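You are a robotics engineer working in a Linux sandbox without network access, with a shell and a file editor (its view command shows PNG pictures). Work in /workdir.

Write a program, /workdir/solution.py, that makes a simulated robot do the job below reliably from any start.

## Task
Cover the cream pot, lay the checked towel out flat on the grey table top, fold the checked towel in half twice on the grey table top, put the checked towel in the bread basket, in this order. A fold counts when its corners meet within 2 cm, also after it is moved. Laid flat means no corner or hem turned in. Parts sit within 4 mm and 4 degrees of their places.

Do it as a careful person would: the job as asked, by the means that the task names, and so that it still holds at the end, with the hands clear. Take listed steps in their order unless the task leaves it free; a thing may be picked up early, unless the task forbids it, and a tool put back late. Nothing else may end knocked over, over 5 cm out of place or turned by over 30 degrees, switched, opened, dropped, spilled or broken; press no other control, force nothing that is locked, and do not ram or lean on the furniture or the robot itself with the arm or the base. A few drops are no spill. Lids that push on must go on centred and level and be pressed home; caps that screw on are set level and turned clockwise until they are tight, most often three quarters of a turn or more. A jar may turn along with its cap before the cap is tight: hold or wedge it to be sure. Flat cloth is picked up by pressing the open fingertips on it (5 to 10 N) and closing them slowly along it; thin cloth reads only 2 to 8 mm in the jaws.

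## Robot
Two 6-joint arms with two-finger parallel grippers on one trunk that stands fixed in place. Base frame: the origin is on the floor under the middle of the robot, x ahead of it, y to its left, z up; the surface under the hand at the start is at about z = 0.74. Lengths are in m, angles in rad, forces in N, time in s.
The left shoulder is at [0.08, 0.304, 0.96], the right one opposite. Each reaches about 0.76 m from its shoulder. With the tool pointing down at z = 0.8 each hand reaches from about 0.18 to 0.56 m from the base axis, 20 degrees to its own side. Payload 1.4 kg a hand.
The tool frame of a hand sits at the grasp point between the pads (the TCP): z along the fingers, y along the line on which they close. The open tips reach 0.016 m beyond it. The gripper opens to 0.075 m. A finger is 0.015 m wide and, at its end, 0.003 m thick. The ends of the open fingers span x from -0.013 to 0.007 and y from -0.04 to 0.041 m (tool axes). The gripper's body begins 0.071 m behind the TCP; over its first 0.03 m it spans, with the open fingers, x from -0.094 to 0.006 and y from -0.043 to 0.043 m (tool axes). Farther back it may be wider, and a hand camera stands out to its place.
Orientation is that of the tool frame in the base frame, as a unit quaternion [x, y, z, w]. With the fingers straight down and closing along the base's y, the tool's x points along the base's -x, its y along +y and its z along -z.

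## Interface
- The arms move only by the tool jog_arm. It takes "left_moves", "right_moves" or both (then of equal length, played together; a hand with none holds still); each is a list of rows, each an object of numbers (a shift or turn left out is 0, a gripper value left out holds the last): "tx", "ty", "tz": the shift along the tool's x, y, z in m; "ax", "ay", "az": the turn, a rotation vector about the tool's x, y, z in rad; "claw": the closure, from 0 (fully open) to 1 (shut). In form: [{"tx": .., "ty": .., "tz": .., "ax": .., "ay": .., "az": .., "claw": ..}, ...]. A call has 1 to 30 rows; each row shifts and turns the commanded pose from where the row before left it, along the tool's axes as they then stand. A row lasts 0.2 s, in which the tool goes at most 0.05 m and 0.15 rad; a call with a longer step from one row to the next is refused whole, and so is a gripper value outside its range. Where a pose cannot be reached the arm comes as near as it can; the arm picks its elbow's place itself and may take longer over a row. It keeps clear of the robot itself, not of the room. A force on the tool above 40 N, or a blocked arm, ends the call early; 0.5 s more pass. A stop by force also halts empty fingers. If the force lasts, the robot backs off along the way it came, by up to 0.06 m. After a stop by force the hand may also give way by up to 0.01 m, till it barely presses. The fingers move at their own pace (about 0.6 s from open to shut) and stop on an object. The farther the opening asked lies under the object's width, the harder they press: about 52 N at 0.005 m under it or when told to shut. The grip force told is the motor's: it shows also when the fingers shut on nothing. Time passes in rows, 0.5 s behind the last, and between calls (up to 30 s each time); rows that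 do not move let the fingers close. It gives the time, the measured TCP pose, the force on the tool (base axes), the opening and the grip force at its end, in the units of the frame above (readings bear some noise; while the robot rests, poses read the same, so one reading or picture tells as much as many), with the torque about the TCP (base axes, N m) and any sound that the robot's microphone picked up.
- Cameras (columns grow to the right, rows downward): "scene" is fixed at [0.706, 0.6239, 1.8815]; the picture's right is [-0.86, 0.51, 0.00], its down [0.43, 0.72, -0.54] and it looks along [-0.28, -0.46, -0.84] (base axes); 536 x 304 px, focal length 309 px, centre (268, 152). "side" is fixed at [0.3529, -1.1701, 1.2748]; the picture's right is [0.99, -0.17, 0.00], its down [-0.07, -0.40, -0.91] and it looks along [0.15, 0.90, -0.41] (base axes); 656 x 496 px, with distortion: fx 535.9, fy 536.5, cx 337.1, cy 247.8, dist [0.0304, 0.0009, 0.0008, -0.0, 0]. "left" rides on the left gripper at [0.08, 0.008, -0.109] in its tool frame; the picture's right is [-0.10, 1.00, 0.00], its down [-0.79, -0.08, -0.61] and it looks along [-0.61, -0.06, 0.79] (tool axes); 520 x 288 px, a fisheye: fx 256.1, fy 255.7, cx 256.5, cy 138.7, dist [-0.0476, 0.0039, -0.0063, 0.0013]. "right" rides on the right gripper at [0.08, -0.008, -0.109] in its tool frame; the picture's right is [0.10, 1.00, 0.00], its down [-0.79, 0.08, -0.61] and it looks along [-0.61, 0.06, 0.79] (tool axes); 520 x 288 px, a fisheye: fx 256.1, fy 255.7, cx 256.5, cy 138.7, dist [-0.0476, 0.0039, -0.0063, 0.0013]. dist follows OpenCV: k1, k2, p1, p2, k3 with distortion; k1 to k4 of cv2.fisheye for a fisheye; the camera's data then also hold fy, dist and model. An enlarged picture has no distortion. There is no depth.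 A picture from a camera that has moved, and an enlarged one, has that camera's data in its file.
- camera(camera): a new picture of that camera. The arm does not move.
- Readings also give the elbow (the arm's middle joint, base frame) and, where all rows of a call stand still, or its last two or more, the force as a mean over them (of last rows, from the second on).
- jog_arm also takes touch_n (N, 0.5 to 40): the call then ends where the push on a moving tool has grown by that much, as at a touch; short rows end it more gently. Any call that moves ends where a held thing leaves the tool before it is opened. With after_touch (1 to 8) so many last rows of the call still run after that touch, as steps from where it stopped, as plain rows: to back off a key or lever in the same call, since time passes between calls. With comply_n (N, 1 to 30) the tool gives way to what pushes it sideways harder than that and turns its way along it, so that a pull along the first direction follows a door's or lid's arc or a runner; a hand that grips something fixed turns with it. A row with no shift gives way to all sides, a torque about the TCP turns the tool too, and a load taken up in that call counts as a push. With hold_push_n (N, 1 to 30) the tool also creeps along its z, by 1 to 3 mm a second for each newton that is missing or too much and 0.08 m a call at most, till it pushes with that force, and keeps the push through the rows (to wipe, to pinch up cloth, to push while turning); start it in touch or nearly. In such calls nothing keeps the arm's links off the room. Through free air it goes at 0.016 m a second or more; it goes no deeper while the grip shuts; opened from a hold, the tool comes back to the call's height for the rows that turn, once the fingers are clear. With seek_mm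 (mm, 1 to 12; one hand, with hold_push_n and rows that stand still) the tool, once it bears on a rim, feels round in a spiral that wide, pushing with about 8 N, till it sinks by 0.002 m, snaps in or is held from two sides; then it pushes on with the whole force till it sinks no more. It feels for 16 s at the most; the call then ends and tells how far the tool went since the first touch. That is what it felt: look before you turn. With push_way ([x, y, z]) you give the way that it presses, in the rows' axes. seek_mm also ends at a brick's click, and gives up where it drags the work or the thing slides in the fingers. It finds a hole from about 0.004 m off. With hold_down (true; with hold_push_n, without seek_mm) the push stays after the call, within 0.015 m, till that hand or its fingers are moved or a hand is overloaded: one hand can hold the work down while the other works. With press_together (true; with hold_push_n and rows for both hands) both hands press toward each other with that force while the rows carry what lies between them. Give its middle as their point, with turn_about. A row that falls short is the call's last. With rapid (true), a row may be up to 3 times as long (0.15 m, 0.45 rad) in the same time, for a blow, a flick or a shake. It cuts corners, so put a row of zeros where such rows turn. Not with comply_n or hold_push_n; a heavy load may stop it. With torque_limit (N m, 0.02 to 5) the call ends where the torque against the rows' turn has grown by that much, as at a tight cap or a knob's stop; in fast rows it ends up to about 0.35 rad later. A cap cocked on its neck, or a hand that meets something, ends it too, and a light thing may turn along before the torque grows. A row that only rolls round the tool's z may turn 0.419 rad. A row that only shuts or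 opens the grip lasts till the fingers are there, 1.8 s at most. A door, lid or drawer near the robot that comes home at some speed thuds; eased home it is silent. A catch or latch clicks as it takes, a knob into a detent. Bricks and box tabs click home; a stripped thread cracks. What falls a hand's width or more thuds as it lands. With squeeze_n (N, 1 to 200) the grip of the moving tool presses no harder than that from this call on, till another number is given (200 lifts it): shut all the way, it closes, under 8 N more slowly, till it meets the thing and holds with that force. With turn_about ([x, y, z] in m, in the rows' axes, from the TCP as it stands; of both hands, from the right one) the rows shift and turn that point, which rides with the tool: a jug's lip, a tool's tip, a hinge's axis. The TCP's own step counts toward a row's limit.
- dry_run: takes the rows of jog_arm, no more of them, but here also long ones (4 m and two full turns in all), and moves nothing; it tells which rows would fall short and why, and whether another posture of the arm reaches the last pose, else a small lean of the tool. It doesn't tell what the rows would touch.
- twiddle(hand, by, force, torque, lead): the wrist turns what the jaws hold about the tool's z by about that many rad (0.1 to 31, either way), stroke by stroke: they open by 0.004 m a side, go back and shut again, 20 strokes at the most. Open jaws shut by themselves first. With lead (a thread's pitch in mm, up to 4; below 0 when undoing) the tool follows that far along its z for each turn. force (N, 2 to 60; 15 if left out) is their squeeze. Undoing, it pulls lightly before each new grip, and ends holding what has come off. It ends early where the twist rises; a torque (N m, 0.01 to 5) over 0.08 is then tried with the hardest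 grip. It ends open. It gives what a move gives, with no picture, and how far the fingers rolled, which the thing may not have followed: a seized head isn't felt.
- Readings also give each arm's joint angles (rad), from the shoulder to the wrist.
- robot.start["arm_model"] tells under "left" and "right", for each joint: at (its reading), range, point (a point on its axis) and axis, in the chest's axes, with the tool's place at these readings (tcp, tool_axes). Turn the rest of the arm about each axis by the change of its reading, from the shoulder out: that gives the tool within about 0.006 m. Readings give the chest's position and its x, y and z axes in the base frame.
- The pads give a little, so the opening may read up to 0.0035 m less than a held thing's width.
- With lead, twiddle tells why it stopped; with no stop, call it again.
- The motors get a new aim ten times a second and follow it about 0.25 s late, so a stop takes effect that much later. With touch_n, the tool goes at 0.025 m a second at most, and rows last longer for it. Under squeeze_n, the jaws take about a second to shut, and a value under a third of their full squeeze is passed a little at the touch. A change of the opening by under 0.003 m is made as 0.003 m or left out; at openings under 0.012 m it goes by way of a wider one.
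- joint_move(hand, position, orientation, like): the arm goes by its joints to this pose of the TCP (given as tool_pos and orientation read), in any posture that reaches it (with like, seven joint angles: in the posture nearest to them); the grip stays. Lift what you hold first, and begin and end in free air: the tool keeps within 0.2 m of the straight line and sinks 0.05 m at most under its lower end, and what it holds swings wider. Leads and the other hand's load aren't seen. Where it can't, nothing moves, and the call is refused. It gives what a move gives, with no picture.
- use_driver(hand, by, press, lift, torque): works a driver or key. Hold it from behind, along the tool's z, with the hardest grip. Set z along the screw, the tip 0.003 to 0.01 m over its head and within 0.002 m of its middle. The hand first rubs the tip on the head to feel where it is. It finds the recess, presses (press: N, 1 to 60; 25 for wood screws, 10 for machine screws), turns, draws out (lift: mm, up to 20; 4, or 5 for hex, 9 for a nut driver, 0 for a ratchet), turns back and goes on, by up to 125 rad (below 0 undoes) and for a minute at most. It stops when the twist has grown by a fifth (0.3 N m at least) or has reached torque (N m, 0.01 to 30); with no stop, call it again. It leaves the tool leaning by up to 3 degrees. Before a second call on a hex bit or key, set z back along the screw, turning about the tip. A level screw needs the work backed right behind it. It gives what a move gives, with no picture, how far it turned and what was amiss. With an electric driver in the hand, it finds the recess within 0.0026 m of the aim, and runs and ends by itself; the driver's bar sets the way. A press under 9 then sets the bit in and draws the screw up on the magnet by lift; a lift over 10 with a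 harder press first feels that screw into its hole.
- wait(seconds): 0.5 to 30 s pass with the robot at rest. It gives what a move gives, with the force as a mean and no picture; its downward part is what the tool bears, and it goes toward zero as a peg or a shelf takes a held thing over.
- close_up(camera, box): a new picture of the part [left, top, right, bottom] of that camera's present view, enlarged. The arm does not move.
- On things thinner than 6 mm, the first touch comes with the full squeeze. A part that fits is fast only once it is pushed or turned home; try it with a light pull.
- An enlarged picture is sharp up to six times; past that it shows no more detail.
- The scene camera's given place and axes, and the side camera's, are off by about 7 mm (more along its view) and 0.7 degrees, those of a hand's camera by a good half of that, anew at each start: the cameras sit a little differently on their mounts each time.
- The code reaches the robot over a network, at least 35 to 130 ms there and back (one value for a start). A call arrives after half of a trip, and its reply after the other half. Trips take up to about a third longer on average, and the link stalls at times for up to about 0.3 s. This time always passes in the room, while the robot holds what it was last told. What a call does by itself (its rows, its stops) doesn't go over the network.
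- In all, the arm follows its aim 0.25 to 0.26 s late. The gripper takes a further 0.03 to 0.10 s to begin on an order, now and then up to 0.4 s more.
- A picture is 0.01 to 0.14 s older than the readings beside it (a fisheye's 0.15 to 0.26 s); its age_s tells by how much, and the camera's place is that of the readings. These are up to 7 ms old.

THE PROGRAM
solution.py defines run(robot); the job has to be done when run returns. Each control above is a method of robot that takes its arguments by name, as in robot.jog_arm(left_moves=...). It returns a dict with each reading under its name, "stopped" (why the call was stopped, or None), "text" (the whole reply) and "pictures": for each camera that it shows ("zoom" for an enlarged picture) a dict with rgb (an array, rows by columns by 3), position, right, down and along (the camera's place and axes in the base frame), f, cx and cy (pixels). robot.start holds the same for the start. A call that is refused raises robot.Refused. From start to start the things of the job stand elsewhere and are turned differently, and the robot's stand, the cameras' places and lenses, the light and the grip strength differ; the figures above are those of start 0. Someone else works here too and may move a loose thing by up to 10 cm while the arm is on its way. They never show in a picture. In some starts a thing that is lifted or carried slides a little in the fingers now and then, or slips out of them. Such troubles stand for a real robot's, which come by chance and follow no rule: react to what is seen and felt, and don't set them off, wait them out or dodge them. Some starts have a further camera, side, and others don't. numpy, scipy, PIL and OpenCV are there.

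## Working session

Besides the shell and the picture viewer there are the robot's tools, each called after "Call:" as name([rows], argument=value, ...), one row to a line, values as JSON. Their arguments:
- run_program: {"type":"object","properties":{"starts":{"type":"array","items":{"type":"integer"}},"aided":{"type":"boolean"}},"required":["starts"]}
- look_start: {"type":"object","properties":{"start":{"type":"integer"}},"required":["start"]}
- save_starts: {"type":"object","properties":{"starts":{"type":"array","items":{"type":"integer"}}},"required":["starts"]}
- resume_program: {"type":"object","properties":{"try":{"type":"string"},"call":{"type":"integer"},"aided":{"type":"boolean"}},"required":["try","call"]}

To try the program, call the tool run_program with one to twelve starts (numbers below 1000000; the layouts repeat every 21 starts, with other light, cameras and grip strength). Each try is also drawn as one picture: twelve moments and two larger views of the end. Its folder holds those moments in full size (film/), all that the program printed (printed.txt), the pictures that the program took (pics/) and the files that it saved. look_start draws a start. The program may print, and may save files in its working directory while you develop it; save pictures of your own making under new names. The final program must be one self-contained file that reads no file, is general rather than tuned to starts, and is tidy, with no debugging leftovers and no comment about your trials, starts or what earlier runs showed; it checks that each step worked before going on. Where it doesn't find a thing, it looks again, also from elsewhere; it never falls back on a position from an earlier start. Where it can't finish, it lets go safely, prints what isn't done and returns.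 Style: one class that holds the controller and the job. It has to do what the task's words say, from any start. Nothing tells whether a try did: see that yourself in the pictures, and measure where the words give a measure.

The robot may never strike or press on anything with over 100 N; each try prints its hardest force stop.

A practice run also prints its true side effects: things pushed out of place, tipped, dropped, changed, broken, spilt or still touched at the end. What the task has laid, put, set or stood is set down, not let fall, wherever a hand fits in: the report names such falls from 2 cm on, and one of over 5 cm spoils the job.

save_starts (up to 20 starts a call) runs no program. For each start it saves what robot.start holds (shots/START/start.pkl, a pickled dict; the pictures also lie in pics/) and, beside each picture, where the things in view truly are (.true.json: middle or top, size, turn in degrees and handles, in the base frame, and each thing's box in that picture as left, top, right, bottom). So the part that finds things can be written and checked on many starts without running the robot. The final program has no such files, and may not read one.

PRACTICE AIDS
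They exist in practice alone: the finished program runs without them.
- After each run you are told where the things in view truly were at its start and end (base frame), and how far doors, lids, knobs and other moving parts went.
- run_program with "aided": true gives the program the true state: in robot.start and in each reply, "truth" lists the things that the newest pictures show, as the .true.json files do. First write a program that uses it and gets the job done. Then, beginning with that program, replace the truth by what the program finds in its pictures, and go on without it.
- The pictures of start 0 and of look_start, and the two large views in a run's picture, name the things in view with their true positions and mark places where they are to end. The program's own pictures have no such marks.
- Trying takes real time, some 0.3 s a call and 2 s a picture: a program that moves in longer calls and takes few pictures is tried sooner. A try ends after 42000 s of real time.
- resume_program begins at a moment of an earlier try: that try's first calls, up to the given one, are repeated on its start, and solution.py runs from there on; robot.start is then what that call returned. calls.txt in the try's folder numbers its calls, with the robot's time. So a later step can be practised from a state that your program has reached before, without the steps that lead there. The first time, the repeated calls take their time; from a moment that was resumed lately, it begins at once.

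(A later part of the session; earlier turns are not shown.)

```bash
cd /workdir; cat src/40_towel.py
```

```text
    # ------------------------------------------------------------------ handling cloth

    def grasp_place(self, hand, point, along, leeway=1.2):
        """The place on the table whose jaws close most nearly across a direction, with little lean; None if out of reach."""
        outward = bearing(point - SHOULDER[hand][:2])
        choices = []
        for offset, flip, lean in itertools.product(np.arange(-12, 13) * 0.1, (0, np.pi), np.arange(-12, 19) * 0.05):
            roll = wrap(bearing(along) + flip + offset - outward)
            cost = 2 * abs(offset) + 0.7 * abs(lean) + 0.1 * abs(roll) + max(abs(roll) - 1.6, 0)
            if abs(offset) <= leeway and abs(roll) < JOINT_HIGH[5] + 0.3:
                choices.append((cost, outward + roll, lean))
        for _, heading, lean in sorted(choices):
            clear = outside(self.board, BOARD_HALF, point + np.outer([-0.028, 0.028], across(way(heading)))).min() > 0.006
            if clear and all(self.orientation(hand, place_at(point, height, heading, lean), 0) is not None for height in (-0.035, 0.04)):
                return place_at(point, 0, heading, lean)
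        return None

    def hover(self, places, width):
        """Bring the open hands over their places on the table."""
        if any(place is None for place in places.values()):
            raise RuntimeError("the towel lies out of reach")
        self.move({hand: [self.raised(hand), shifted(place, rise=0.11), shifted(place, rise=0.02)] for hand, place in places.items()},
                  claw=1 - width / FULL_OPENING)

    def press(self, places, within=0.0025, tries=2):
        """Set the fingertips down on the table from just over their places."""
        self.settle(places, within, tries)
        # The soft arm slides outward as it presses, so it aims a little toward its shoulder.
        self.nudge({hand: np.r_[0.005 * unit(SHOULDER[hand][:2] - place[:2]), -0.03] for hand, place in places.items()})

    def bear(self, paths, claw=None):
        """Follow poses while the fingertips press on the table with a steady force."""
        down = np.mean([-UP @ path[0][1] for path in paths.values()], 0)
        self.follow(paths, claw, hold_push_n=8, push_way=unit(down).tolist())

    def unevenness(self, hand):
        """Which fingertip bears the load, from -1 to 1 along the line on which they close."""
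        force, torque = (np.array(self.state[hand + key]) @ self.reading(hand)[1] for key in ("_force", "_ft_torque"))
        return np.clip((torque[0] + FINGERTIP[2] * force[1]) / min(force[2], -3) / (self.opening(hand) / 2 + 0.002), -1, 1)

    def level(self, hands):
        """Roll the pressing hands till both fingertips bear."""
        rolls = dict.fromkeys(hands, 0.0)
        for _ in range(4):
            paths = {}
            for hand, roll in rolls.items():
                position, axes = self.aimed[hand]
                new = axes @ turn([roll, 0, 0])
                paths[hand] = [(position + (axes - new) @ FINGERTIP, new)] * 2
            self.bear(paths)
            rolls = {hand: -0.016 * self.unevenness(hand) for hand in hands}
            if max(map(abs, rolls.values())) < 0.007:
                return

    def gather(self, places, width, rise):
        """Shut the pressing fingertips and lift them. Tells whether they caught cloth."""
        closure = 1 - width / FULL_OPENING
        try:
            self.bear({hand: [self.aimed[hand]] * 3 for hand in places}, [closure, closure, 1])
            self.move({hand: [shifted(place, rise=rise)] for hand, place in places.items()}, pace=0.02)
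        except RuntimeError:
            return False
        self.note("pinched", {hand: round(self.opening(hand), 4) for hand in places})
        return all(map(self.holds, places))

    def pinch(self, hand, place, width=FULL_OPENING):
        self.hover({hand: place}, width)
        self.press({hand: place})
        return self.gather({hand: place}, width, 0.05)

    def holds(self, hand):
        return 0.0011 < self.opening(hand) < 0.025

    def check_hold(self, hands):
        if not all(map(self.holds, hands)):
            raise RuntimeError("the towel has slipped from the jaws")

    def can_take(self, hand, corner):
        return self.grasp_place(hand, corner.tip + INSET * corner.inward, corner.inward, 0.9) is not None

    def corner_place(self, hand, corner, least=INSET):
        """The place for pinching a corner as near its tip as can be, and the opening for it."""
        for inset in least + np.arange(4) * 0.005:
            place = self.grasp_place(hand, corner.tip + inset * corner.inward, corner.inward)
            if place is not None:
                return place, min(2 * inset + 0.01, FULL_OPENING)
        raise RuntimeError("the towel lies out of reach")

    def take_corner(self, hand, corner, least=INSET):
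        """Look at a corner from close by and pinch it. Returns the corner as it looked."""
        for inset in least + np.array([0, 0.003, 0.009]):
            self.move({hand: [self.raised(hand), shifted(self.corner_place(hand, corner, inset)[0], rise=0.13)]}, claw=0, rest=2)
            corner = self.same_corner(self.towel_in([self.look(hand, WIDE_BOX)]), corner)
            self.note("corner", hand, corner.tip, round(corner.likeness, 2))
            if self.pinch(hand, *self.corner_place(hand, corner, inset)):
                self.backward[hand] = corner.inward @ way(self.place[hand][3]) < 0
                return corner
        raise RuntimeError("the jaws do not catch the corner")

    def take_hem(self, hem):
        """Pinch both corners of a hem, the first giving slack for the second."""
        first = max(HANDS, key=lambda hand: norm(hem.corners[hand].tip - SHOULDER[hand][:2]))
        second = OTHER[first]
        self.take_corner(first, hem.corners[first])
        self.move({first: [shifted(self.place[first], 0.025 * unit(hem.corners[second].tip - hem.corners[first].tip), -0.02)]})
        self.take_corner(second, hem.corners[second])
        self.check_hold(HANDS)

    def let_go(self, hands, gap=0.045):
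        """Open the jaws and draw the fingers back off the cloth."""
        self.settle(hands, 0.004, 1)
        self.note("setting", *hands)
        self.grip(hands, gap)
        backs = {hand: -0.045 * self.pose(hand)[1][:, 2] for hand in hands}
        self.move({hand: [shifted(self.place[hand], back[:2], back[2] + rise) for rise in (0, 0.06)] for hand, back in backs.items()}, pace=0.025)

    def give_up_hold(self, hand):
        """Open the jaws and take the hand away, first from the trunk if it is near."""
        self.grip([hand], FULL_OPENING)
        if self.place[hand][0] < 0.24:
            self.nudge({hand: np.array([0.03, 0, 0.01])})
        self.park(hand)

    def set_down(self, hand):
        """Lower what a hand trails onto the free part of the table and leave it there."""
        aside = np.clip(self.on_table(self.place[hand])[1], self.basket_edge + 0.15, TABLE_HALF[1] - 0.08)
        self.move({hand: [self.station(hand, self.lane, aside, 0.03)]})
        self.let_go([hand], 0.06)
        self.park(hand)

    def recover(self):
        """After a setback: set down on the table what the hands hold, and take them clear."""
        holder = next((hand for hand in HANDS if self.holds(hand) and self.place[hand][2] > TABLE_Z + 0.08), None)
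        for hand in HANDS:
            if hand != holder:
                self.give_up_hold(hand)
        if holder:
            self.trail_out(holder, CORNER_HANG)
            self.set_down(holder)

    # ------------------------------------------------------------------ laying the towel out flat

    def span_places(self, ahead, centre, height, apart, trailing=0.0):
        """Places of both hands with the towel between them; its corners point inward, or by an angle toward the robot."""
        places = {}
        for hand in HANDS:
            place = self.station(hand, ahead, centre + apart / 2 * SIDE[hand], height, SIDE[hand] * (np.pi * self.backward[hand] - np.pi / 2 - trailing))
            # The wrists reach high up only with the fingers leaning forward.
            place[4:] = np.interp(height, [0.1, 0.39], [0, 0.55]) * way(self.table_turn - place[3])
            places[hand] = place
        return places

    def stretch(self, most=0.6):
        """Hang the towel between the hands and draw them apart till it is taut, or so far at most. Returns how far apart they are."""
        def distance():
            return norm(self.fingertips("left") - self.fingertips("right"))

        centre = min(self.centre, self.on_table(np.array([0.4, 0.1]))[1])
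        apart = np.clip(distance() - 0.02, 0.3, most - 0.04)
        ends = self.span_places(-0.13, centre, 0.38, apart)
        middle = (self.place["left"][:2] + self.place["right"][:2] + ends["left"][:2] + ends["right"][:2]) / 4
        line = unit(unit(self.place["left"][:2] - self.place["right"][:2]) + across(way(self.table_turn)))
        self.move({hand: [place_at(middle + apart / 2 * SIDE[hand] * line, 0.24, (self.place[hand][3] + ends[hand][3]) / 2), ends[hand]]
                   for hand in HANDS}, pace=0.04)
        with contextlib.suppress(RuntimeError):
            self.move({hand: [place] for hand, place in self.span_places(-0.13, centre, 0.38, most).items()}, pace=0.012, touch_n=9)
        self.check_hold(HANDS)
        self.note("stretched", round(distance(), 3))
        return distance()

    def lay(self, apart, course, yaws=(0, 0)):
        """Swing the towel, hanging between both hands, through (ahead, height) pairs, one to a row; yaws are for the hands low and high."""
        centre = min(self.centre, TABLE_HALF[1] - 0.035 - apart / 2)
        steps = [self.span_places(ahead, centre, height, apart - 0.01, np.interp(height, [0.04, 0.15], yaws)) for ahead, height in course]
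        self.move({hand: [steps[0][hand]] for hand in HANDS}, pace=0.03, rest=5)
        self.check_hold(HANDS)
        self.note("hanging")
        self.move({hand: [step[hand] for step in steps[1:]] for hand in HANDS}, pace=0.148, rest=1, rapid=True)
        self.check_hold(HANDS)

    def lay_toward(self, apart):
        """Draw the hanging towel toward the robot, so that its lower hem stays behind and lies free."""
        self.lay(apart, [(self.board_edge - 0.013, 0.335), (-0.09, 0.29), (-0.19, 0.2), (-0.25, 0.11), (-0.25, 0.03)])

    def lay_away(self, apart, hang=HEM_HANG, yaws=(0.75, 0.6)):
        """Swing the hanging towel toward the robot and, while it trails, lay it out up to the board."""
        end = self.board_edge - 0.036
        back = max(end - 0.232, self.abreast(0.225))
        swing = [(0.24, hang + 0.08), (0.14, hang + 0.08), (0, hang + 0.08), (0.02, hang + 0.055), (0.06, hang - 0.03), (0.11, 0.55 * hang), (0.165, 0.3 * hang)]
        self.lay(apart, [(back + ahead, height) for ahead, height in swing] + [(end - 0.04, 0.045), (end - 0.018, 0.036), (end, 0.03)], yaws)

    def trail_out(self, hand, hang):
        """Lift the towel, which hangs by so much from one hand, and trail it out along the table to that hand's side."""
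        side, limit = SIDE[hand], TABLE_HALF[1] - 0.04
        tail = np.clip(self.on_table(np.array([0.4, -0.18 * side]))[1], self.basket_edge + 0.08, limit - 0.05)
        head = min(tail + 0.48 * side, limit)
        height = np.sqrt(max((hang - 0.04)**2 - (head - tail)**2, 0.08**2))
        self.move({hand: [np.r_[self.place[hand][:2], max(self.place[hand][2], TABLE_Z + 0.3), self.place[hand][3:]],
                          self.station(hand, self.lane, tail + 0.1 * side, hang + 0.03), self.station(hand, self.lane, tail, hang + 0.03),
                          self.station(hand, self.lane, tail + 0.08 * side, hang - 0.025), self.station(hand, self.lane, head, height)]})
        return head

    def draw_out(self, hand, hang):
        """Trail the towel out with one hand and find its tail with the other."""
        other = OTHER[hand]
        head = self.trail_out(hand, hang)
        self.check_hold([hand])
        self.move({other: [self.station(other, self.lane - 0.08, head - 0.44 * SIDE[hand], 0.3, 0)]}, claw=0, rest=2)
        towel = self.towel_in([self.look(other, WIDE_BOX)])
        self.note("shot", "tail")
        return self.outermost(towel, towel.points, SIDE[other] * across(way(self.table_turn)))

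    def take_heap(self, hand, towel):
        """Pinch the towel somewhere near its middle."""
        for aside in (0.05, -0.05, 0):
            towel = self.towel_in([self.view_down(hand, towel.points.mean(0))])
            depth = ndimage.distance_transform_edt(towel.mask)[towel.mask] * CELL
            points = towel.points[depth > min(0.045, 0.8 * depth.max())]
            point = points[norm(points - towel.points.mean(0) - [0, aside]).argmin()]
            if self.pinch(hand, self.grasp_place(hand, point, point - SHOULDER[hand][:2])):
                return
        raise RuntimeError("the jaws do not catch the towel")

    def take_any_corner(self, towel, doubt):
        """Take a corner that shows, or else draw the towel out till one does. Returns the hand that has it."""
        def nearer(point):
            return "left" if point[1] > -0.02 else "right"

        corners = [corner for corner in towel.corners if corner.likeness > 0.3 + doubt and self.can_take(nearer(corner.tip), corner)]
        corner = max(corners, key=lambda corner: corner.likeness, default=None)
        hand = nearer(corner.tip if corner else towel.points.mean(0) + [0, 0.1])
        self.park(OTHER[hand])
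        if corner is None:
            self.take_heap(hand, towel)
            corner = self.draw_out(hand, HEAP_HANG)
            self.set_down(hand)
            hand = OTHER[hand]
        self.take_corner(hand, corner)
        return hand

    def take_apex(self, hand, apart):
        """Lay down the stretched towel and move one hand on to the corner that trails on its side."""
        side, held = SIDE[hand], OTHER[hand]
        self.lay_away(apart, np.interp(apart, [HEM_SPAN, DIAGONAL_SPAN], [HEM_HANG - 0.03, DIAGONAL_HANG]), (0, 0))
        self.let_go([hand])
        over = self.station(hand, max(-0.24, self.abreast(0.28)), self.on_table(self.place[held])[1] + 0.5 * side, 0.28, -1.2 * side)
        self.move({hand: [self.raised(hand), over]}, claw=0, rest=2)
        towel = self.towel_in([self.look(hand, WIDE_BOX)])
        self.note("shot", "apex")
        beyond = towel.points[norm(towel.points - self.place[held][:2]) > 0.34]
        if not len(beyond):
            raise RuntimeError("the towel's corner is not in view")
        return self.take_corner(hand, self.same_corner(towel, self.outermost(towel, beyond, -way(self.table_turn - 0.35 * side))))

    def open_up(self, held):
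        """From a corner in one hand, change holds till a long hem is stretched between both. Returns how far apart they are."""
        apart = 0.0
        for _ in range(5):
            hand = OTHER[held]
            if apart < LEAST_SPAN:
                self.give_up_hold(hand)
                self.take_corner(hand, self.draw_out(held, CORNER_HANG))
                apart = self.stretch()
            likeness, apart = self.take_apex(hand, apart).likeness, self.stretch()
            if LEAST_SPAN < apart < HEM_SPAN:
                return apart
            # A tail is often tucked under, so the hand that surely has a corner keeps it.
            held, apart = (hand, apart) if likeness > 0.4 else (held, 0.0)
        raise RuntimeError("the towel does not open")

    def long_hems(self, towel):
        """Pairs of corners between which a long hem lies on top, the likeliest first."""
        hems = []
        for pair in itertools.combinations(towel.corners, 2):
            left, right = sorted(pair, key=lambda corner: -self.on_table(corner.tip)[1])
            length, along = norm(left.tip - right.tip), unit(left.tip - right.tip)
            inward = across(along) * np.sign(across(along) @ (left.inward + right.inward))
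            strip = np.linspace(left.tip - 0.04 * along, right.tip + 0.04 * along, 30) + 0.025 * inward
            aligned = (on_map(towel.weave * towel.mask, strip) * np.exp(-4j * bearing(along))).real.mean()
            score = aligned - 4 * abs(length - TOWEL_LONG) + 0.15 * (left.likeness + right.likeness)
            if score > 0.3 and -0.11 < length - TOWEL_LONG < 0.03 and self.can_take("left", left) and self.can_take("right", right):
                hems.append(SimpleNamespace(score=score, corners={"left": left, "right": right}, far=inward @ way(self.table_turn) < 0,
                                            clean=min(left.likeness, right.likeness) > 0.3 and length > TOWEL_LONG - 0.03))
        return sorted(hems, key=lambda hem: -hem.score)

    def side_corners(self, towel, sign):
        """The towel's two far corners or, with sign -1, its two near ones, each under the hand on its side."""
        ahead = way(self.table_turn)
        return {hand: self.outermost(towel, towel.points, sign * ahead + SIDE[hand] * across(ahead)) for hand in HANDS}

    def is_flat(self, towel):
        """Whether the towel shows its whole size and its hems their whole length."""
        far, near = self.side_corners(towel, 1), self.side_corners(towel, -1)
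        ring = np.array([corner.tip for corner in (far["left"], far["right"], near["right"], near["left"])])
        short = [TOWEL_LONG, TOWEL_SHORT] * 2 - norm(ring - np.roll(ring, -1, 0))
        self.note("flat?", round(towel.area, 3), short, self.rectangle_of(towel)[1], self.on_table(ring)[:, 0])
        return towel.area > 0.98 and abs(short).max() < 0.02

    def slide(self, strokes):
        """Drag the cloth under closed fingertips, each by a step that ends at a place."""
        places = {hand: shifted(end, -step) for hand, (end, step) in strokes.items()}
        self.note("slide", strokes)
        self.hover(places, 0)
        self.press(places, 0.004, 1)
        self.bear({hand: [(self.aimed[hand][0] + np.r_[share * step, 0], self.aimed[hand][1]) for share in np.r_[0, np.linspace(0, 1, 10), 1]]
                   for hand, (_, step) in strokes.items()})
        self.note("dragged", {hand: (self.fingertips(hand) - places[hand][:3], self.state[hand + "_force"]) for hand in places})
        for hand in places:
            self.take_stock(hand)
        self.lift(places, 0.06)

    def smooth(self, towel):
        """Drag the near ends of the towel's sides out with a fingertip each. Tells whether any lagged."""
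        far, near = self.side_corners(towel, 1), self.side_corners(towel, -1)
        hem, strokes = far["left"].tip - far["right"].tip, {}
        if towel.area < 0.78 or abs(norm(hem) - TOWEL_LONG) > 0.035 or not all(
                any(norm(corner.tip - end.tip) < 0.02 for corner in towel.corners) for end in near.values()):
            return False
        for hand, corner in near.items():
            back, inward = across(unit(hem)), -SIDE[hand] * unit(hem)
            home = far[hand].tip + (TOWEL_SHORT + 0.006) * back
            side = way(bearing(corner.inward) + SIDE[hand] * np.pi / 4)
            for up in np.arange(0.03, 0.11, 0.01) if 0.014 < norm(home - corner.tip) < 0.11 else ():
                start = corner.tip + up * side - 0.025 * SIDE[hand] * across(side)
                step = home - up * back + 0.025 * inward - start
                step += 0.006 * unit(step)
                end = self.grasp_place(hand, start + step, back)
                if end is not None and (abs(self.on_table(end)) < TABLE_HALF - 0.012).all():
                    strokes[hand] = end, step
                    break
        if strokes:
            self.slide(strokes)
        return bool(strokes)

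    def draw_back(self, towel):
        """Drag the far corners up to the board again, which pulls out what smoothing has left. Tells whether there was room."""
        far, strokes = self.side_corners(towel, 1), {}
        centre = min(self.on_table(far["left"].tip + far["right"].tip - self.table_middle)[1] / 2, TABLE_HALF[1] - 0.25)
        for hand, corner in far.items():
            step = self.spot(self.board_edge - 0.008, centre + (TOWEL_LONG / 2 + 0.004) * SIDE[hand]) - corner.tip
            end = self.grasp_place(hand, corner.tip + 0.035 * corner.inward + step, way(self.table_turn))
            if end is None or norm(step) > 0.15:
                return False
            strokes[hand] = end, step
        if max(step @ way(self.table_turn) for _, step in strokes.values()) < 0.018:
            return False
        self.slide(strokes)
        return True

    def flatten(self):
        """Lay the towel toward the robot, which frees its far hem, and out again by that hem, till it lies flat."""
        swings, strokes, setbacks = 1, 0, 0
        for _ in range(30):
            towel = self.find_towel()
            self.note("laid")
            if self.is_flat(towel):
                return towel
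            hems = self.long_hems(towel) if setbacks < 2 else []
            ready = [hem for hem in hems if hem.far and hem.clean and (swings == 0 or swings < 3 and towel.area > 0.85)]
            self.note("ROUND", round(towel.area, 2), [(round(hem.score, 2), hem.far, hem.clean) for hem in hems], [round(c.likeness, 2) for c in towel.corners])
            try:
                strokes = (strokes + 1) * bool(strokes < 5 and (strokes and self.draw_back(towel) or strokes < 4 and self.smooth(towel)))
                if strokes:
                    continue
                if hems:
                    self.take_hem((ready or hems)[0])
                    hand, apart = "right", self.stretch(HEM_SPAN)
                else:
                    hand, apart = self.take_any_corner(towel, 0.4 * setbacks), 0.0
                if apart < LEAST_SPAN:
                    ready, apart = [], self.open_up(hand)
                self.note("LAY", round(apart, 3), "away" if ready else "toward")
                (self.lay_away if ready else self.lay_toward)(apart)
                self.let_go(HANDS)
                # Hems on a towel that shows only half its size may be those of two layers.
                swings, setbacks = (swings + 1) * bool(ready), (setbacks + 1) * (bool(hems) and towel.area < 0.56)
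            except SETBACKS as setback:
                self.note("TROUBLE", setback)
                setbacks += 1
                self.recover()
        raise RuntimeError("the towel does not lie flat")
```

```bash
cd /workdir; cat runs/063_start142/out.txt 2>/dev/null || cat runs/063_start142/printed.txt; ls runs/063_start142 runs/063_start142/pics | tail -30; cat src/devtail.py tmp/base.py tmp/e8.py tmp/pp.py
```

```text
[2 373s 4r] restored 062_start142
[2 373s 4r] before x [2, -12, 0, 1] y [-4, 10, 4, -4] z [14, 5, -4, -9] max 20 24 from hand [242, -93, -270] table [-32, 348] 12
[9 384s 42r] z 0.017 [14, 4]
[10 384s 43r] swept x [5, -5, 0, 1] y [-4, 7, 4, -6] z [4, 0, 0, -4] max 14 15 from hand [-9, 8, -96] table [-30, 348] 5
[18 393s 95r] z 0.012 [7, 1]
[19 393s 96r] swept x [5, -5, 0, 1] y [-4, 7, 4, -6] z [3, 0, 0, -3] max 14 14 from hand [-11, 7, -89] table [-30, 348] 4
[25 402s 142r] z 0.008 [7, 1]
[26 402s 143r] swept x [7, -6, -1, 0] y [-3, 7, 3, -5] z [0, 0, 0, -3] max 16 16 from hand [-3, 6, -79] table [-22, 348] 3
[32 410s 198r] z 0.004 [2, 3]
[33 410s 200r] swept x [20, 6, -5, -7] y [-1, 11, 1, -11] z [19, 13, -13, -19] max 29 48 from hand [31, 6, -64] table [21, 348] 20
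[33 410s 200r] end
runs/063_start142:
calls.txt
film
film.png
job.pkl
log.pkl
out.txt
pics
printed.txt
solution.py
start.pkl

runs/063_start142/pics:
303_zoom.json
303_zoom.png
306_scene.json
306_scene.png
314_zoom.json
314_zoom.png
324_zoom.json
324_zoom.png
331_zoom.json
331_zoom.png
338_zoom.json
338_zoom.png

# ======== development harness
import pickle, sys, time, traceback
np.set_printoptions(precision=3, suppress=True, linewidth=200)
class Logged:
    def __init__(s, robot):
        s._r = robot; s.start = robot.start; s.Refused = robot.Refused; s.log = [('start', {}, robot.start)]; s.th = {}; s.t0 = time.time(); s.t = 0
        s.note(robot.start)
    def note(s, r):
        for t in r.get('truth', []): s.th[t['name']] = t
        s.t = r.get('time_s', s.t)
    def __getattr__(s, n):
        def f(**k):
            try: r = getattr(s._r, n)(**k)
            except s.Refused as e:
                s.say('REFUSED', n, list(k), str(e)[:200])
                if 'push_way' not in k: raise RuntimeError('refused')
                k.pop('push_way')
                try: r = getattr(s._r, n)(**k)
                except s.Refused: k.pop('hold_push_n'); r = getattr(s._r, n)(**k)
            s.log.append((n, k, r)); s.note(r)
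            odd = [q + ': ' + str(v)[:150] for q, v in r.items() if 'reach' in q or q == 'stopped' and v or 'sound' in q or 'heard' in q]
            if odd: s.say('!!', *odd)
            return r
        return f
    def say(s, *a): print('[%d %.0fs %.0fr]' % (len(s.log) - 1, s.t, time.time() - s.t0), *a, flush=True)
    def towel(s, tag=''):
        t = s.th.get('checked towel')
        if t: s.say(tag, 'towel', np.array(t['own_corners']).tolist(), t['lies_open'], t['top_z']); return np.array(t['own_corners'])
def dev_zoom(J, cam, P, rad):
    if cam not in J.robot.start.get('pictures', {}): v = J.look(cam)
    else: v = J.view_of(cam, J.robot.start['pictures'][cam])
    H, W = v['rgb'].shape[:2]; u = project(v, P); d = rad * v['f'] / norm(np.array(P) - v['position']); u = np.clip(u, 5, [W - 5, H - 5])
    return J.look(cam, [int(max(0, u[0] - d)), int(max(0, u[1] - d)), int(min(W, u[0] + d)), int(min(H, u[1] + d))])
def packed(log):
    pack = lambda p: {**p, 'rgb': cv2.imencode('.jpg', p['rgb'][..., ::-1], [cv2.IMWRITE_JPEG_QUALITY, 96, cv2.IMWRITE_JPEG_SAMPLING_FACTOR, cv2.IMWRITE_JPEG_SAMPLING_FACTOR_444])[1].tobytes()}
    return [(n, k, {**r, 'pictures': {c: pack(p) for c, p in r.get('pictures', {}).items()}}) for n, k, r in log]
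def run(robot):
    out = sys.stdout; sys.stdout = open('out.txt', 'w'); R = Logged(robot)
    try: experiment(R)
    except Exception: traceback.print_exc(file=sys.stdout); print(traceback.format_exc()[-80:], file=out)
    finally: R.say('end'); sys.stdout.close(); sys.stdout = out; pickle.dump(packed(R.log), open('log.pkl', 'wb'))
LAYOUTS={0: [0.564, 0.436, 0.345, -0.363], 1: [0.595, 0.196, 0.45, -0.518], 2: [0.734, 0.29, 0.483, -0.496], 3: [0.275, 0.726, 0.716, 0.027], 4: [0.647, 0.035, 0.401, -0.687], 5: [0.607, 0.198, 0.441, -0.519], 6: [0.656, 0.304, 0.441, -0.395], 7: [0.681, 0.192, 0.45, -0.525], 8: [0.641, 0.042, 0.395, -0.688], 9: [0.695, 0.303, 0.41, -0.423], 10: [0.6, 0.283, 0.445, -0.453], 11: [0.622, 0.21, 0.439, -0.56], 12: [0.605, 0.341, 0.373, -0.436], 13: [0.579, 0.261, 0.391, -0.447], 14: [0.693, 0.396, 0.41, -0.324], 15: [0.497, 0.336, 0.304, -0.402], 16: [0.645, 0.432, 0.44, -0.322], 17: [0.695, 0.179, 0.441, -0.586], 18: [0.593, 0.278, 0.345, -0.514], 19: [0.643, 0.276, 0.379, -0.512], 20: [0.655, 0.297, 0.413, -0.448]}
def layout(R):
    k=np.array(R.th['sour cream lid']['centre'][:2]+R.th['basket']['top'][:2]); return min(LAYOUTS,key=lambda s:norm(k-LAYOUTS[s]))
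def setup(R):
    J=TowelJob(R)
    def note(*a):
        R.say(*a); th=R.th
        if a[0]=='table' and 'grey table top' in th: T=th['grey table top']; R.say('  ERR',(a[1]-np.r_[T['top'][:2],np.radians(T['yaw']+90)])*[1000,1000,57.3])
        if a[0]=='basket' and 'basket' in th: T=th['basket']; R.say('  ERR',(a[1]-np.r_[T['top'][:2],np.radians(T['yaw']+90)])*[1000,1000,57.3])
        if a[0] in('inspected','lid held') and 'sour cream lid' in th: R.say('  TRUE',th['sour cream pot']['centre'],th['sour cream lid']['centre'],th['sour cream lid']['tilt'])
        if a[0] in('hanging','laid','TROUBLE','shot','shot2'):
            P=at_height(J.spot(-0.17,J.centre),0.8)
            if a[0]=='shot2':
                H=[J.fingertips(h) for h in HANDS if J.holds(h)]; P=np.mean(H,0) if H else np.mean(fresh(J,R),0); P[2]=(P[2]+.74)/2
            dev_zoom(J,'side' if a[0] in('shot2','hanging') and 'side' in R.start['pictures'] and not(a[0]=='shot2' and P[1]<-.3 and P[1]*R.start['pictures']['side']['position'][1]>0) else 'scene',P,0.4 if a[0]!='shot2' else 0.25); R.towel()
        if a[0]=='setting':
            for h in a[1:]: R.say(h,J.fingertips(h))
    J.note=note
    return J
def gaps(R,tag,pairs):
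    C=R.towel(); R.say('GAP',tag,[((C[a]-C[b])*1000).round().tolist() for a,b in pairs])
def fresh(J,R):
    if not any(t['name']=='checked towel' for t in R.log[-1][2].get('truth',[])): J.look('scene')
    return np.array(R.th['checked towel']['own_corners'])
KEYS='joint_error base_error mount table_middle table_turn pot lid basket basket_edge board board_edge centre lane'.split()
def keep(J): pickle.dump({k:getattr(J,k) for k in KEYS},open('job.pkl','wb'))
def restore(R):
    now=R.wait(seconds=0.5); R.camera(camera='scene'); t0=R.start['time_s']
    s=min(STATES,key=lambda s:min(abs(t-t0)+1000*norm(np.array(p)-now['left_tool_pos']) for t,p in STATES[s][2])); st,d,_=STATES[s]
    R.start={**st,'pictures':{c:{**p,'rgb':np.zeros(p['rgb'],np.uint8)} for c,p in st['pictures'].items()}}
    J=setup(R); J.floor={'left':-.002,'right':V.get('floor',0.)}; J.__dict__.update(d); J.state=now
    if J.board is None: J.board=np.r_[J.spot(J.board_edge+.047,.355),J.table_turn]; J.lane=max(-.17,J.abreast(.35))
    keep(J); pickle.dump(R.start,open('start.pkl','wb'))
    for h in HANDS: J.take_stock(h)
    R.say('restored',s); return J,s
class Late(Exception): pass
def mm(x): return (np.array(x)*1000).round().astype(int).tolist()
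def pairs(C): return [mm(C[a]-C[b]) for a,b in ((0,3),(1,2),(0,1),(2,3))]
def worst(C,two):
    D=norm((C[:,None]-C)[...,:2]); return round(1000*(D.max() if two else np.sort(D,1)[:,1].max()))
def experiment(R):
    J=setup(R); n=layout(R); R.say('layout',n); base=J.note
    def note(*a):
        if a[0]=='folded':
            towel=a[1]; C=fresh(J,R); R.say('FOLDED',round(towel.area,3),(a[2]*1000).round(1),'WORST',worst(C,towel.area<.4),'GAP',pairs(C))
            dev_zoom(J,'scene',at_height(towel.points.mean(0),.75),.27 if towel.area>.4 else .17)
            return
        if a[0]=='ridge':
            for h in a[1:]: J.look(h)
            R.say('RIDGE',[round(J.opening(h),4) for h in a[1:]],[J.fingertips(h) for h in a[1:]]); R.towel(); return
        if a[0]=='shot2':
            H=[J.fingertips(h) for h in HANDS if J.holds(h)]
            if H and a[1] in('hangs','down','drawn','tilted'):
                P=np.mean(H,0); P[2]=(P[2]+.74)/2
                for cam in ('side','scene'):
                    if cam in R.start['pictures']: dev_zoom(J,cam,P,.27 if len(H)>1 and a[1]!='tilted' else .2)
            C=fresh(J,R); R.say(*a,'gaps',pairs(C),'at',mm(C),mm(H)); return
        if a[0]=='hanging': return
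        base(*a)
        if a[0]=='flat?':
            C=fresh(J,R); R.say('  TRUE sides',(norm(C-np.roll(C,1,0))*1000).round(),'z',((C[:,2]-.74)*1000).round(),'x',(J.on_table(C)[:,0]*1000).round())
        if a[0]=='COVERED': keep(J)
        if a[0]=='ROUND' and R.t>LIMIT: raise Late()
    J.note=note
    try:
        J.work(); R.say('DONE'); J.survey=lambda:None; J.cover_pot=lambda:None
        while R.t<LIMIT-120: J.work(); R.say('DONE')
    except Late: pass
LIMIT=640
def true(J,R):
    t=next((t for t in R.log[-1][2].get('truth',[]) if t['name']=='checked towel'),None)
    if t is None: J.look('scene'); t=R.th['checked towel']
    return np.array(t['own_corners'])
def mm(x): return (np.array(x)*1000).round().astype(int).tolist()
def cant_of(J,h,d):
    y=J.pose(h)[1][:,1]; return round(float(np.degrees(y[2]*np.sign(y[:2]@d))),1)
def hold(J,hands,claws,force,**k):
    down=np.mean([-UP@J.aimed[h][1] for h in hands],0)
    J.follow({h:[J.aimed[h]]*len(claws) for h in hands},claws,hold_push_n=force,push_way=unit(down).tolist(),**k)
def shut(J,places,w,force,steps=1,end=0.):
    c=1-w/FULL_OPENING; hold(J,places,[c]*(2 if force<9 else 5)+list(np.linspace(c,1-end/FULL_OPENING,steps+1)[1:]),force)
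def undo(J,places,w,force=7):
    J.move({h:[shifted(p,rise=-.008)] for h,p in places.items()},pace=.012)
    J.follow({h:[J.aimed[h]] for h in places},1-min(w+.004,.075)/FULL_OPENING)
    J.move({h:[shifted(p,rise=.03)] for h,p in places.items()},pace=.02)
def lever(J,h):
    """where the load bears, along the tool's y, from the fingertips' middle"""
    ax=J.pose(h)[1]; F=np.array(J.state[h+'_force'])@ax; T=np.array(J.state[h+'_ft_torque'])@ax
    return (T[0]+FINGERTIP[2]*F[1])/min(F[2],-3)
def roll(J,h,a):
    p,ax=J.aimed[h]; new=ax@turn([a,0,0]); return (p+(ax-new)@FINGERTIP,new)
def level(J,R,hands,w,force,n=4,gain=.018):
    c=1-w/FULL_OPENING; hold(J,hands,[c]*3,force)
    for _ in range(n):
        im={h:np.clip(lever(J,h)/(w/2+.002),-1,1) for h in hands}; R.say('  level',{h[0]:(round(im[h],2),J.state[h+'_force'][2],round(float(np.degrees(J.pose(h)[1][2,1])),1)) for h in hands})
        if max(map(abs,im.values()))<.3: break
        down=np.mean([-UP@J.aimed[h][1] for h in hands],0)
        J.follow({h:[roll(J,h,-gain*im[h]*(abs(im[h])>.15))]*2 for h in hands},hold_push_n=force,push_way=unit(down).tolist())
```

```bash
cd /workdir; cat src/30_sight.py src/35_lid.py
```

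```text
    # ------------------------------------------------------------------ seeing the towel

    def hidden(self, view, for_cloth=False):
        """The pixels of a hand's view that show its own gripper or, when looking for cloth, the pot."""
        height, width = view["rgb"].shape[:2]
        if view["camera"] not in HANDS:
            return np.zeros((height, width), np.uint8)
        position, axes = view["tool"]
        lines = sight_lines(view, np.stack(np.meshgrid(np.arange(width), np.arange(height)), -1)) @ view["axes"].T @ axes
        lens = (view["position"] - position) @ axes
        hits = lens + lines * (FINGERTIP[2] - lens[2]) / np.maximum(lines[..., 2:], 0.01)
        back, aside = 0.01 - hits[..., 0], abs(hits[..., 1]) - view["opening"] / 2
        mask = ((back > 0) & (aside > -0.004 - 0.1 * back) & (aside < 0.009 + 1.25 * back) | (back > 0.09)).astype(np.uint8)
        if for_cloth and (self.pot[:3] - view["position"]) @ view["axes"][:, 2] > 0.06:
            mask |= silhouette(view, round_body(((0.046, -0.06), (0.046, 0.01), (0.02, 0.04)), self.pot))
        return mask

    def from_above(self, views):
        """A map of the table's log colours, less those of its bare top, and where they were seen."""
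        points = at_height(GRID, TABLE_Z)
        inside = (abs(self.on_table(GRID)) < TABLE_HALF + 0.03).all(-1)
        colours, nearest = np.zeros(points.shape, np.float32), np.full(inside.shape, 0.8)
        for view in views:
            pixels = project(view, points).astype(np.float32)
            logs = np.log(cv2.GaussianBlur(view["rgb"].astype(np.float32), (0, 0), 1.2) + 6)
            logs = cv2.remap(logs, pixels, None, cv2.INTER_LINEAR, borderMode=cv2.BORDER_REPLICATE)
            seen = inside & (cv2.remap(1 - self.hidden(view, True), pixels, None, cv2.INTER_NEAREST) > 0)
            seen &= logs.max(-1) > np.median(logs[seen]) - 0.9
            blue = logs[..., 2] - logs[..., 0]
            change = cv2.blur(abs(blue - cv2.blur(blue, (15, 15))), (9, 9))
            bare = seen & (change <= np.percentile(change[seen], 15))
            distance = norm(points - view["position"])
            better = seen & (distance < nearest)
            colours[better], nearest[better] = logs[better] - np.median(logs[bare], axis=0), distance[better]
        return colours, nearest < 0.8

    def towel_in(self, views):
        """The towel's outline on the map, with its area, its corners and the lie of its checks."""
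        colours, seen = self.from_above(views)
        tint, blue = colours @ [0.75, -2, 1.25], colours @ [-1, 0, 1]
        stripes = cv2.morphologyEx(((tint > 0.05) & (blue > 0.02)).astype(np.uint8), cv2.MORPH_OPEN, disc(0.002))
        white = (blue < -0.04) & (blue > -0.3) & (colours[..., 0] > -0.1) & (cv2.dilate(stripes, disc(0.016)) > 0)
        top = (abs(self.on_table(GRID)) < TABLE_HALF - 0.003).all(-1)
        mask = (cv2.morphologyEx(stripes * top, cv2.MORPH_CLOSE, disc(0.014)) | white) * top
        mask = cv2.morphologyEx(cv2.morphologyEx(mask, cv2.MORPH_CLOSE, disc(0.004)), cv2.MORPH_OPEN, disc(0.002))
        labels = ndimage.label(ndimage.binary_fill_holes(mask))[0]
        votes = np.bincount(labels[(blue > 0.3) & (labels > 0)], minlength=1)
        if votes.max() < 40:
            raise RuntimeError("the towel is not in view")
        mask = labels == votes.argmax()
        along, both, aside = (ndimage.gaussian_filter(np.clip(tint, -0.1, 0.3), 2.5, order) for order in ((2, 0), (1, 1), (0, 2)))
        bend = (along - aside + 2j * both) * mask
        weave = ndimage.gaussian_filter(bend**2, 6) / (ndimage.gaussian_filter(abs(bend)**2, 6) + 1e-7)
        towel = SimpleNamespace(mask=mask, seen=seen, colours=colours, blue=blue, weave=weave, points=GRID[mask],
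                                area=mask.sum() * CELL**2 / (TOWEL_LONG * TOWEL_SHORT))
        towel.corners = self.corners_of(towel)
        return towel

    def corners_of(self, towel):
        """The points of an outline, each with its tip, the way into the cloth and how like a hemmed corner it is."""
        window = disc(0.03).astype(np.float32)
        share = cv2.filter2D((towel.mask | ~towel.seen).astype(np.float32), -1, window / window.sum())
        share = np.where(towel.mask & ~ndimage.binary_erosion(towel.mask), share, 1)
        corners = []
        for index in np.argwhere((share < 0.39) & (share == ndimage.minimum_filter(share, 21))):
            tip = GRID[tuple(index)]
            inward = unit(towel.points[norm(towel.points - tip) < 0.04].mean(0) - tip)
            weave = on_map(towel.weave, tip + np.outer([0.025, 0.04, 0.055], inward)).mean()
            likeness = -(weave * np.exp(-4j * bearing(inward))).real - 10 * max(abs(share[tuple(index)] - 0.26) - 0.02, 0)
            free = self.off_basket(tip) > 0.025 and (abs(self.on_table(tip + 0.02 * inward)) < TABLE_HALF).all()
            if free and all(norm(corner.tip - tip) > 0.02 for corner in corners):
                corners.append(SimpleNamespace(tip=tip, inward=inward, likeness=likeness))
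        return corners

    def overlook(self, aside=None):
        """Look across the working part of the table, each hand from its own side."""
        aside, views = self.centre if aside is None else aside, []
        limits = self.on_table(np.array([[0.4, -0.46], [0.4, 0.48]]))[:, 1]
        for lean in (-0.05, 0.33):
            self.move({hand: [self.raised(hand), self.station(hand, -0.19, np.clip(aside + 0.22 * SIDE[hand], *limits), 0.3, -1.4 * SIDE[hand], lean)]
                       for hand in HANDS}, claw=0, rest=2)
            views += [self.look(hand, WIDE_BOX) for hand in HANDS]
        return self.towel_in(views)

    def view_down(self, hand, point, distance=0.2):
        """A hand's wide picture of the table round a point."""
        self.regard(hand, at_height(point, TABLE_Z), distance)
        return self.look(hand, WIDE_BOX)

    def find_towel(self):
        """Look for the towel on the working part of the table and, failing that, in the basket and farther out."""
        with contextlib.suppress(RuntimeError):
            return self.overlook()
        views = []
        for hand, point in (("right", self.basket), ("right", self.spot(0, 0)), ("left", self.spot(0.05, 0.35))):
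            self.park(OTHER[hand])
            views.append(self.view_down(hand, point, 0.25))
        return self.towel_in(views)

    @staticmethod
    def outermost(towel, points, direction):
        """The one of some points of the towel that lies farthest in a direction, taken as a corner."""
        tip = points[(points @ direction).argmax()]
        return SimpleNamespace(tip=tip, inward=unit(towel.points[norm(towel.points - tip) < 0.04].mean(0) - tip), likeness=0)

    def same_corner(self, towel, corner):
        """A corner as a new look at the towel shows it."""
        found = [seen for seen in towel.corners if norm(seen.tip - corner.tip) < 0.05]
        if found:
            return min(found, key=lambda seen: norm(seen.tip - corner.tip))
        near = towel.points[norm(towel.points - corner.tip) < 0.08]
        if len(near) < 200:
            raise RuntimeError("the corner is not where it was")
        return self.outermost(towel, near, -corner.inward)

    @staticmethod
    def rectangle_of(towel):
        """The corners of the rectangle round the towel, and how far the cloth stays off each."""
        box = cv2.boxPoints(cv2.minAreaRect(towel.points.astype(np.float32))).astype(float)
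        return box, np.array([norm(towel.points - corner).min() for corner in box])

    # ------------------------------------------------------------------ covering the pot

    def inspect_pot(self, hand):
        """Look at the pot and its lid from three sides and measure their poses. Tells whether both were found."""
        views, middle = [], (self.pot + self.lid)[:3] / 2
        for swing in (-0.6, 0.6, 0):
            self.regard(hand, middle, 0.13, swing)
            views.append(self.look_at(hand, middle, 0.07 + norm(self.pot[:2] - self.lid[:2]) * 0.6))
        pot, lid = self.blue_things(views)
        if lid is None:
            return False
        if lid[2] < POT_RIM:
            (pot, pot_fits), (lid, lid_fits) = self.fit_round(views, POT, pot, 0.001), self.fit_round(views, LID, lid, 0.2)
            lid_fits *= lid[2] < POT_RIM - 0.025
        else:
            pot = self.pot if norm(self.pot[:2] - pot[:2]) < 0.04 else pot
            (lid, lid_fits), pot_fits = self.fit_round(views, LID_ON_POT, pot, 0.2), 1
        self.note("inspected", pot, lid, round(pot_fits, 2), round(lid_fits, 2))
        if min(pot_fits, lid_fits) > 0.6 and abs(pot[2] - POT_RIM) < 0.012 and norm(lid[3:]) < 0.5:
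            self.pot, self.lid = pot, lid
            return True
        return False

    def covered(self):
        return norm(self.lid[:2] - self.pot[:2]) < 0.013 and abs(self.lid[2] - self.pot[2]) < 0.007 and norm(self.lid[3:]) < 0.07

    def knob_place(self, hand, lid, lean, back=0.0):
        """The place at which the pads close on the knob, with the fingers leaning by so much against the lid's axis."""
        heading = bearing(lid[:2] - SHOULDER[hand][:2])
        place = np.r_[lid[:3] + turn([*lid[3:], 0]) @ (KNOB * UP), heading, lean - lid[3:] @ across(way(heading)), lid[3:] @ way(heading)]
        place[:3] += axes_at(place) @ [0.004, 0, 0.01 - back]
        return place

    def take_lid(self, hand, seen_twice):
        """Grip the lid by its knob and lift it. Returns the fingers' lean against it and its place in the tool's axes."""
        for _ in range(3):
            demands = ((self.lid, 4), (self.pot + [0, 0, 0.02, 0, 0], 2))
            lean = min(np.arange(0.5, 1.01, 0.025), key=lambda lean: lean + sum(
                weight * (self.orientation(hand, self.knob_place(hand, pose, lean - 0.025), 0) is None) for pose, weight in demands))
            place = self.knob_place(hand, self.lid, lean, 0.04)
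            self.move({hand: [shifted(place, rise=0.03), place]}, pace=0.03, claw=0.3)
            self.settle([hand])
            view = self.look_at(hand, self.lid, 0.08)
            lid, fits = self.fit_round([view], LID if self.lid[2] < POT_RIM - 0.015 else LID_ON_POT, self.lid, 0.02)
            self.note("lid near", lid, round(fits, 2), round(lean, 2))
            # The towel may hide the lid from here; then it is enough that the knob shows, or that two inspections agree.
            if fits < 0.7 and (seen_twice or self.blue_in(view, 0.27)[silhouette(view, round_body(LID[-2:], self.lid))].mean() > 0.7):
                break
            moved = norm(lid[:3] - self.lid[:3])
            if fits < 0.7 or moved > 0.03:
                raise RuntimeError("the lid is not where it was")
            self.lid = lid
            if moved < 0.008:
                break
        self.move({hand: [self.knob_place(hand, self.lid, lean)]}, pace=0.012)
        self.settle([hand], 0.0015)
        self.grip([hand], 0)
        self.note("lid grip", self.opening(hand), self.fingertips(hand) - self.place[hand][:3])
        position, axes = self.pose(hand)
        self.lift([hand], 0.03, pace=0.015)
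        if not 0.016 < self.opening(hand) < 0.025:
            raise RuntimeError("the jaws do not hold the knob")
        return lean, (self.lid[:3] - position) @ axes * [1, 0, 1]

    def set_lid(self, hand, lean, held, bias):
        """Measure the lid in the jaws, hold it over the pot, measure the pot under it and ease it down."""
        def place_for(point):
            place = np.r_[point, bearing(point - SHOULDER[hand]), lean, 0]
            axes = self.orientation(hand, place)
            place[:3] += (axes_at(place) if axes is None else axes) @ (FINGERTIP - held)
            return place

        def held_pose():
            position, axes = self.pose(hand)
            return np.r_[position + axes @ held, 0, 0]

        aside = across(unit(self.pot[:2] - SHOULDER[hand][:2]))
        place = place_for(self.pot[:3] + np.r_[np.copysign(0.095, aside @ (self.lid - self.pot)[:2]) * aside, 0.03])
        self.move({hand: [shifted(self.place[hand], rise=max(place[2] - self.place[hand][2], 0)), place]}, pace=0.03, rest=2)
        lid, fits = self.fit_round([self.look_at(hand, held_pose(), 0.06)], LID_IN_HAND, held_pose(), 0.02)
        self.note("lid held", lid, round(fits, 2), (lid - held_pose())[:3] @ self.pose(hand)[1])
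        if fits < 0.5 or self.opening(hand) < 0.01:
            raise RuntimeError("the lid has slipped")
        held = held + (lid - held_pose())[:3] @ self.pose(hand)[1]
        for _ in range(3):
            seat = place_for(self.pot[:3] + np.r_[bias, 0])
            self.move({hand: [shifted(seat, rise=0.037), shifted(seat, rise=0.027)]}, pace=0.02)
            self.settle([hand], 0.001, 2)
            pot, fits = self.fit_round([self.look_at(hand, self.pot, 0.065)], POT, self.pot, 0.001, 0.001, round_body(LID, held_pose()))
            self.note("pot near", pot, round(fits, 2), (pot - self.pot)[:3] * 1000)
            moved = norm(pot - self.pot)
            if fits < (0.5 if moved > 0.005 else 0.1):
                raise RuntimeError("the pot is not where it was")
            self.pot = pot
            if moved < 0.005:
                break
        seat = place_for(self.pot[:3] + np.r_[bias, 0])
        for rise in (0.023, 0.02, 0.016, 0.012, 0.009, 0.006, 0.003, 0, -0.003):
            self.place[hand] = shifted(seat, rise=rise)
            self.settle([hand], 0, 1)
            self.note("lid down", (self.fingertips(hand) - seat[:3]) * 1000)
            if rise < 0.005 and self.fingertips(hand)[2] > self.place[hand][2] + 0.0045:
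                break
        self.lid = self.pot.copy()

    def cover_pot(self):
        bias, home = np.zeros(2), None
        for attempt in range(10):
            hand, before = min(HANDS, key=lambda hand: norm(self.lid[:3] - SHOULDER[hand])), self.lid
            self.park(OTHER[hand])
            if not self.inspect_pot(hand):
                self.search_pot(hand)
                continue
            if self.covered():
                return self.park(hand)
            if self.lid[2] > POT_RIM - 0.015:
                # A lid that catches on the rim has to go toward its low side.
                bias = bias / 2 - 0.002 * unit(across(self.lid[3:]))
            else:
                home = self.lid
            try:
                self.set_lid(hand, *self.take_lid(hand, attempt and norm((self.lid - before)[:3]) < 0.005), bias)
            except RuntimeError as setback:
                self.note("TROUBLE lid", setback)
                if self.holds(hand):
                    self.lid = self.lid if home is None else home
                    self.move({hand: [shifted(self.knob_place(hand, self.lid, self.place[hand][4]), rise=rise) for rise in (0.08, 0.002)]}, pace=0.02)
            self.take_stock(hand)
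            self.grip([hand], 0.05)
            back = -0.04 * axes_at(self.place[hand])[:, 2]
            self.move({hand: [shifted(self.place[hand], back[:2], back[2] + 0.005)]}, pace=0.02)
        raise RuntimeError("the lid does not sit on the pot")

    def search_pot(self, hand):
        """Look for the pot and its lid from higher up and all round where they were."""
        views = [self.look("scene")]
        for swing in (-0.7, 0, 0.7):
            self.regard(hand, self.pot[:3], 0.2, swing)
            views.append(self.look(hand))
        pot, lid = self.blue_things(views)
        if lid is not None:
            self.pot, self.lid = pot, lid
```

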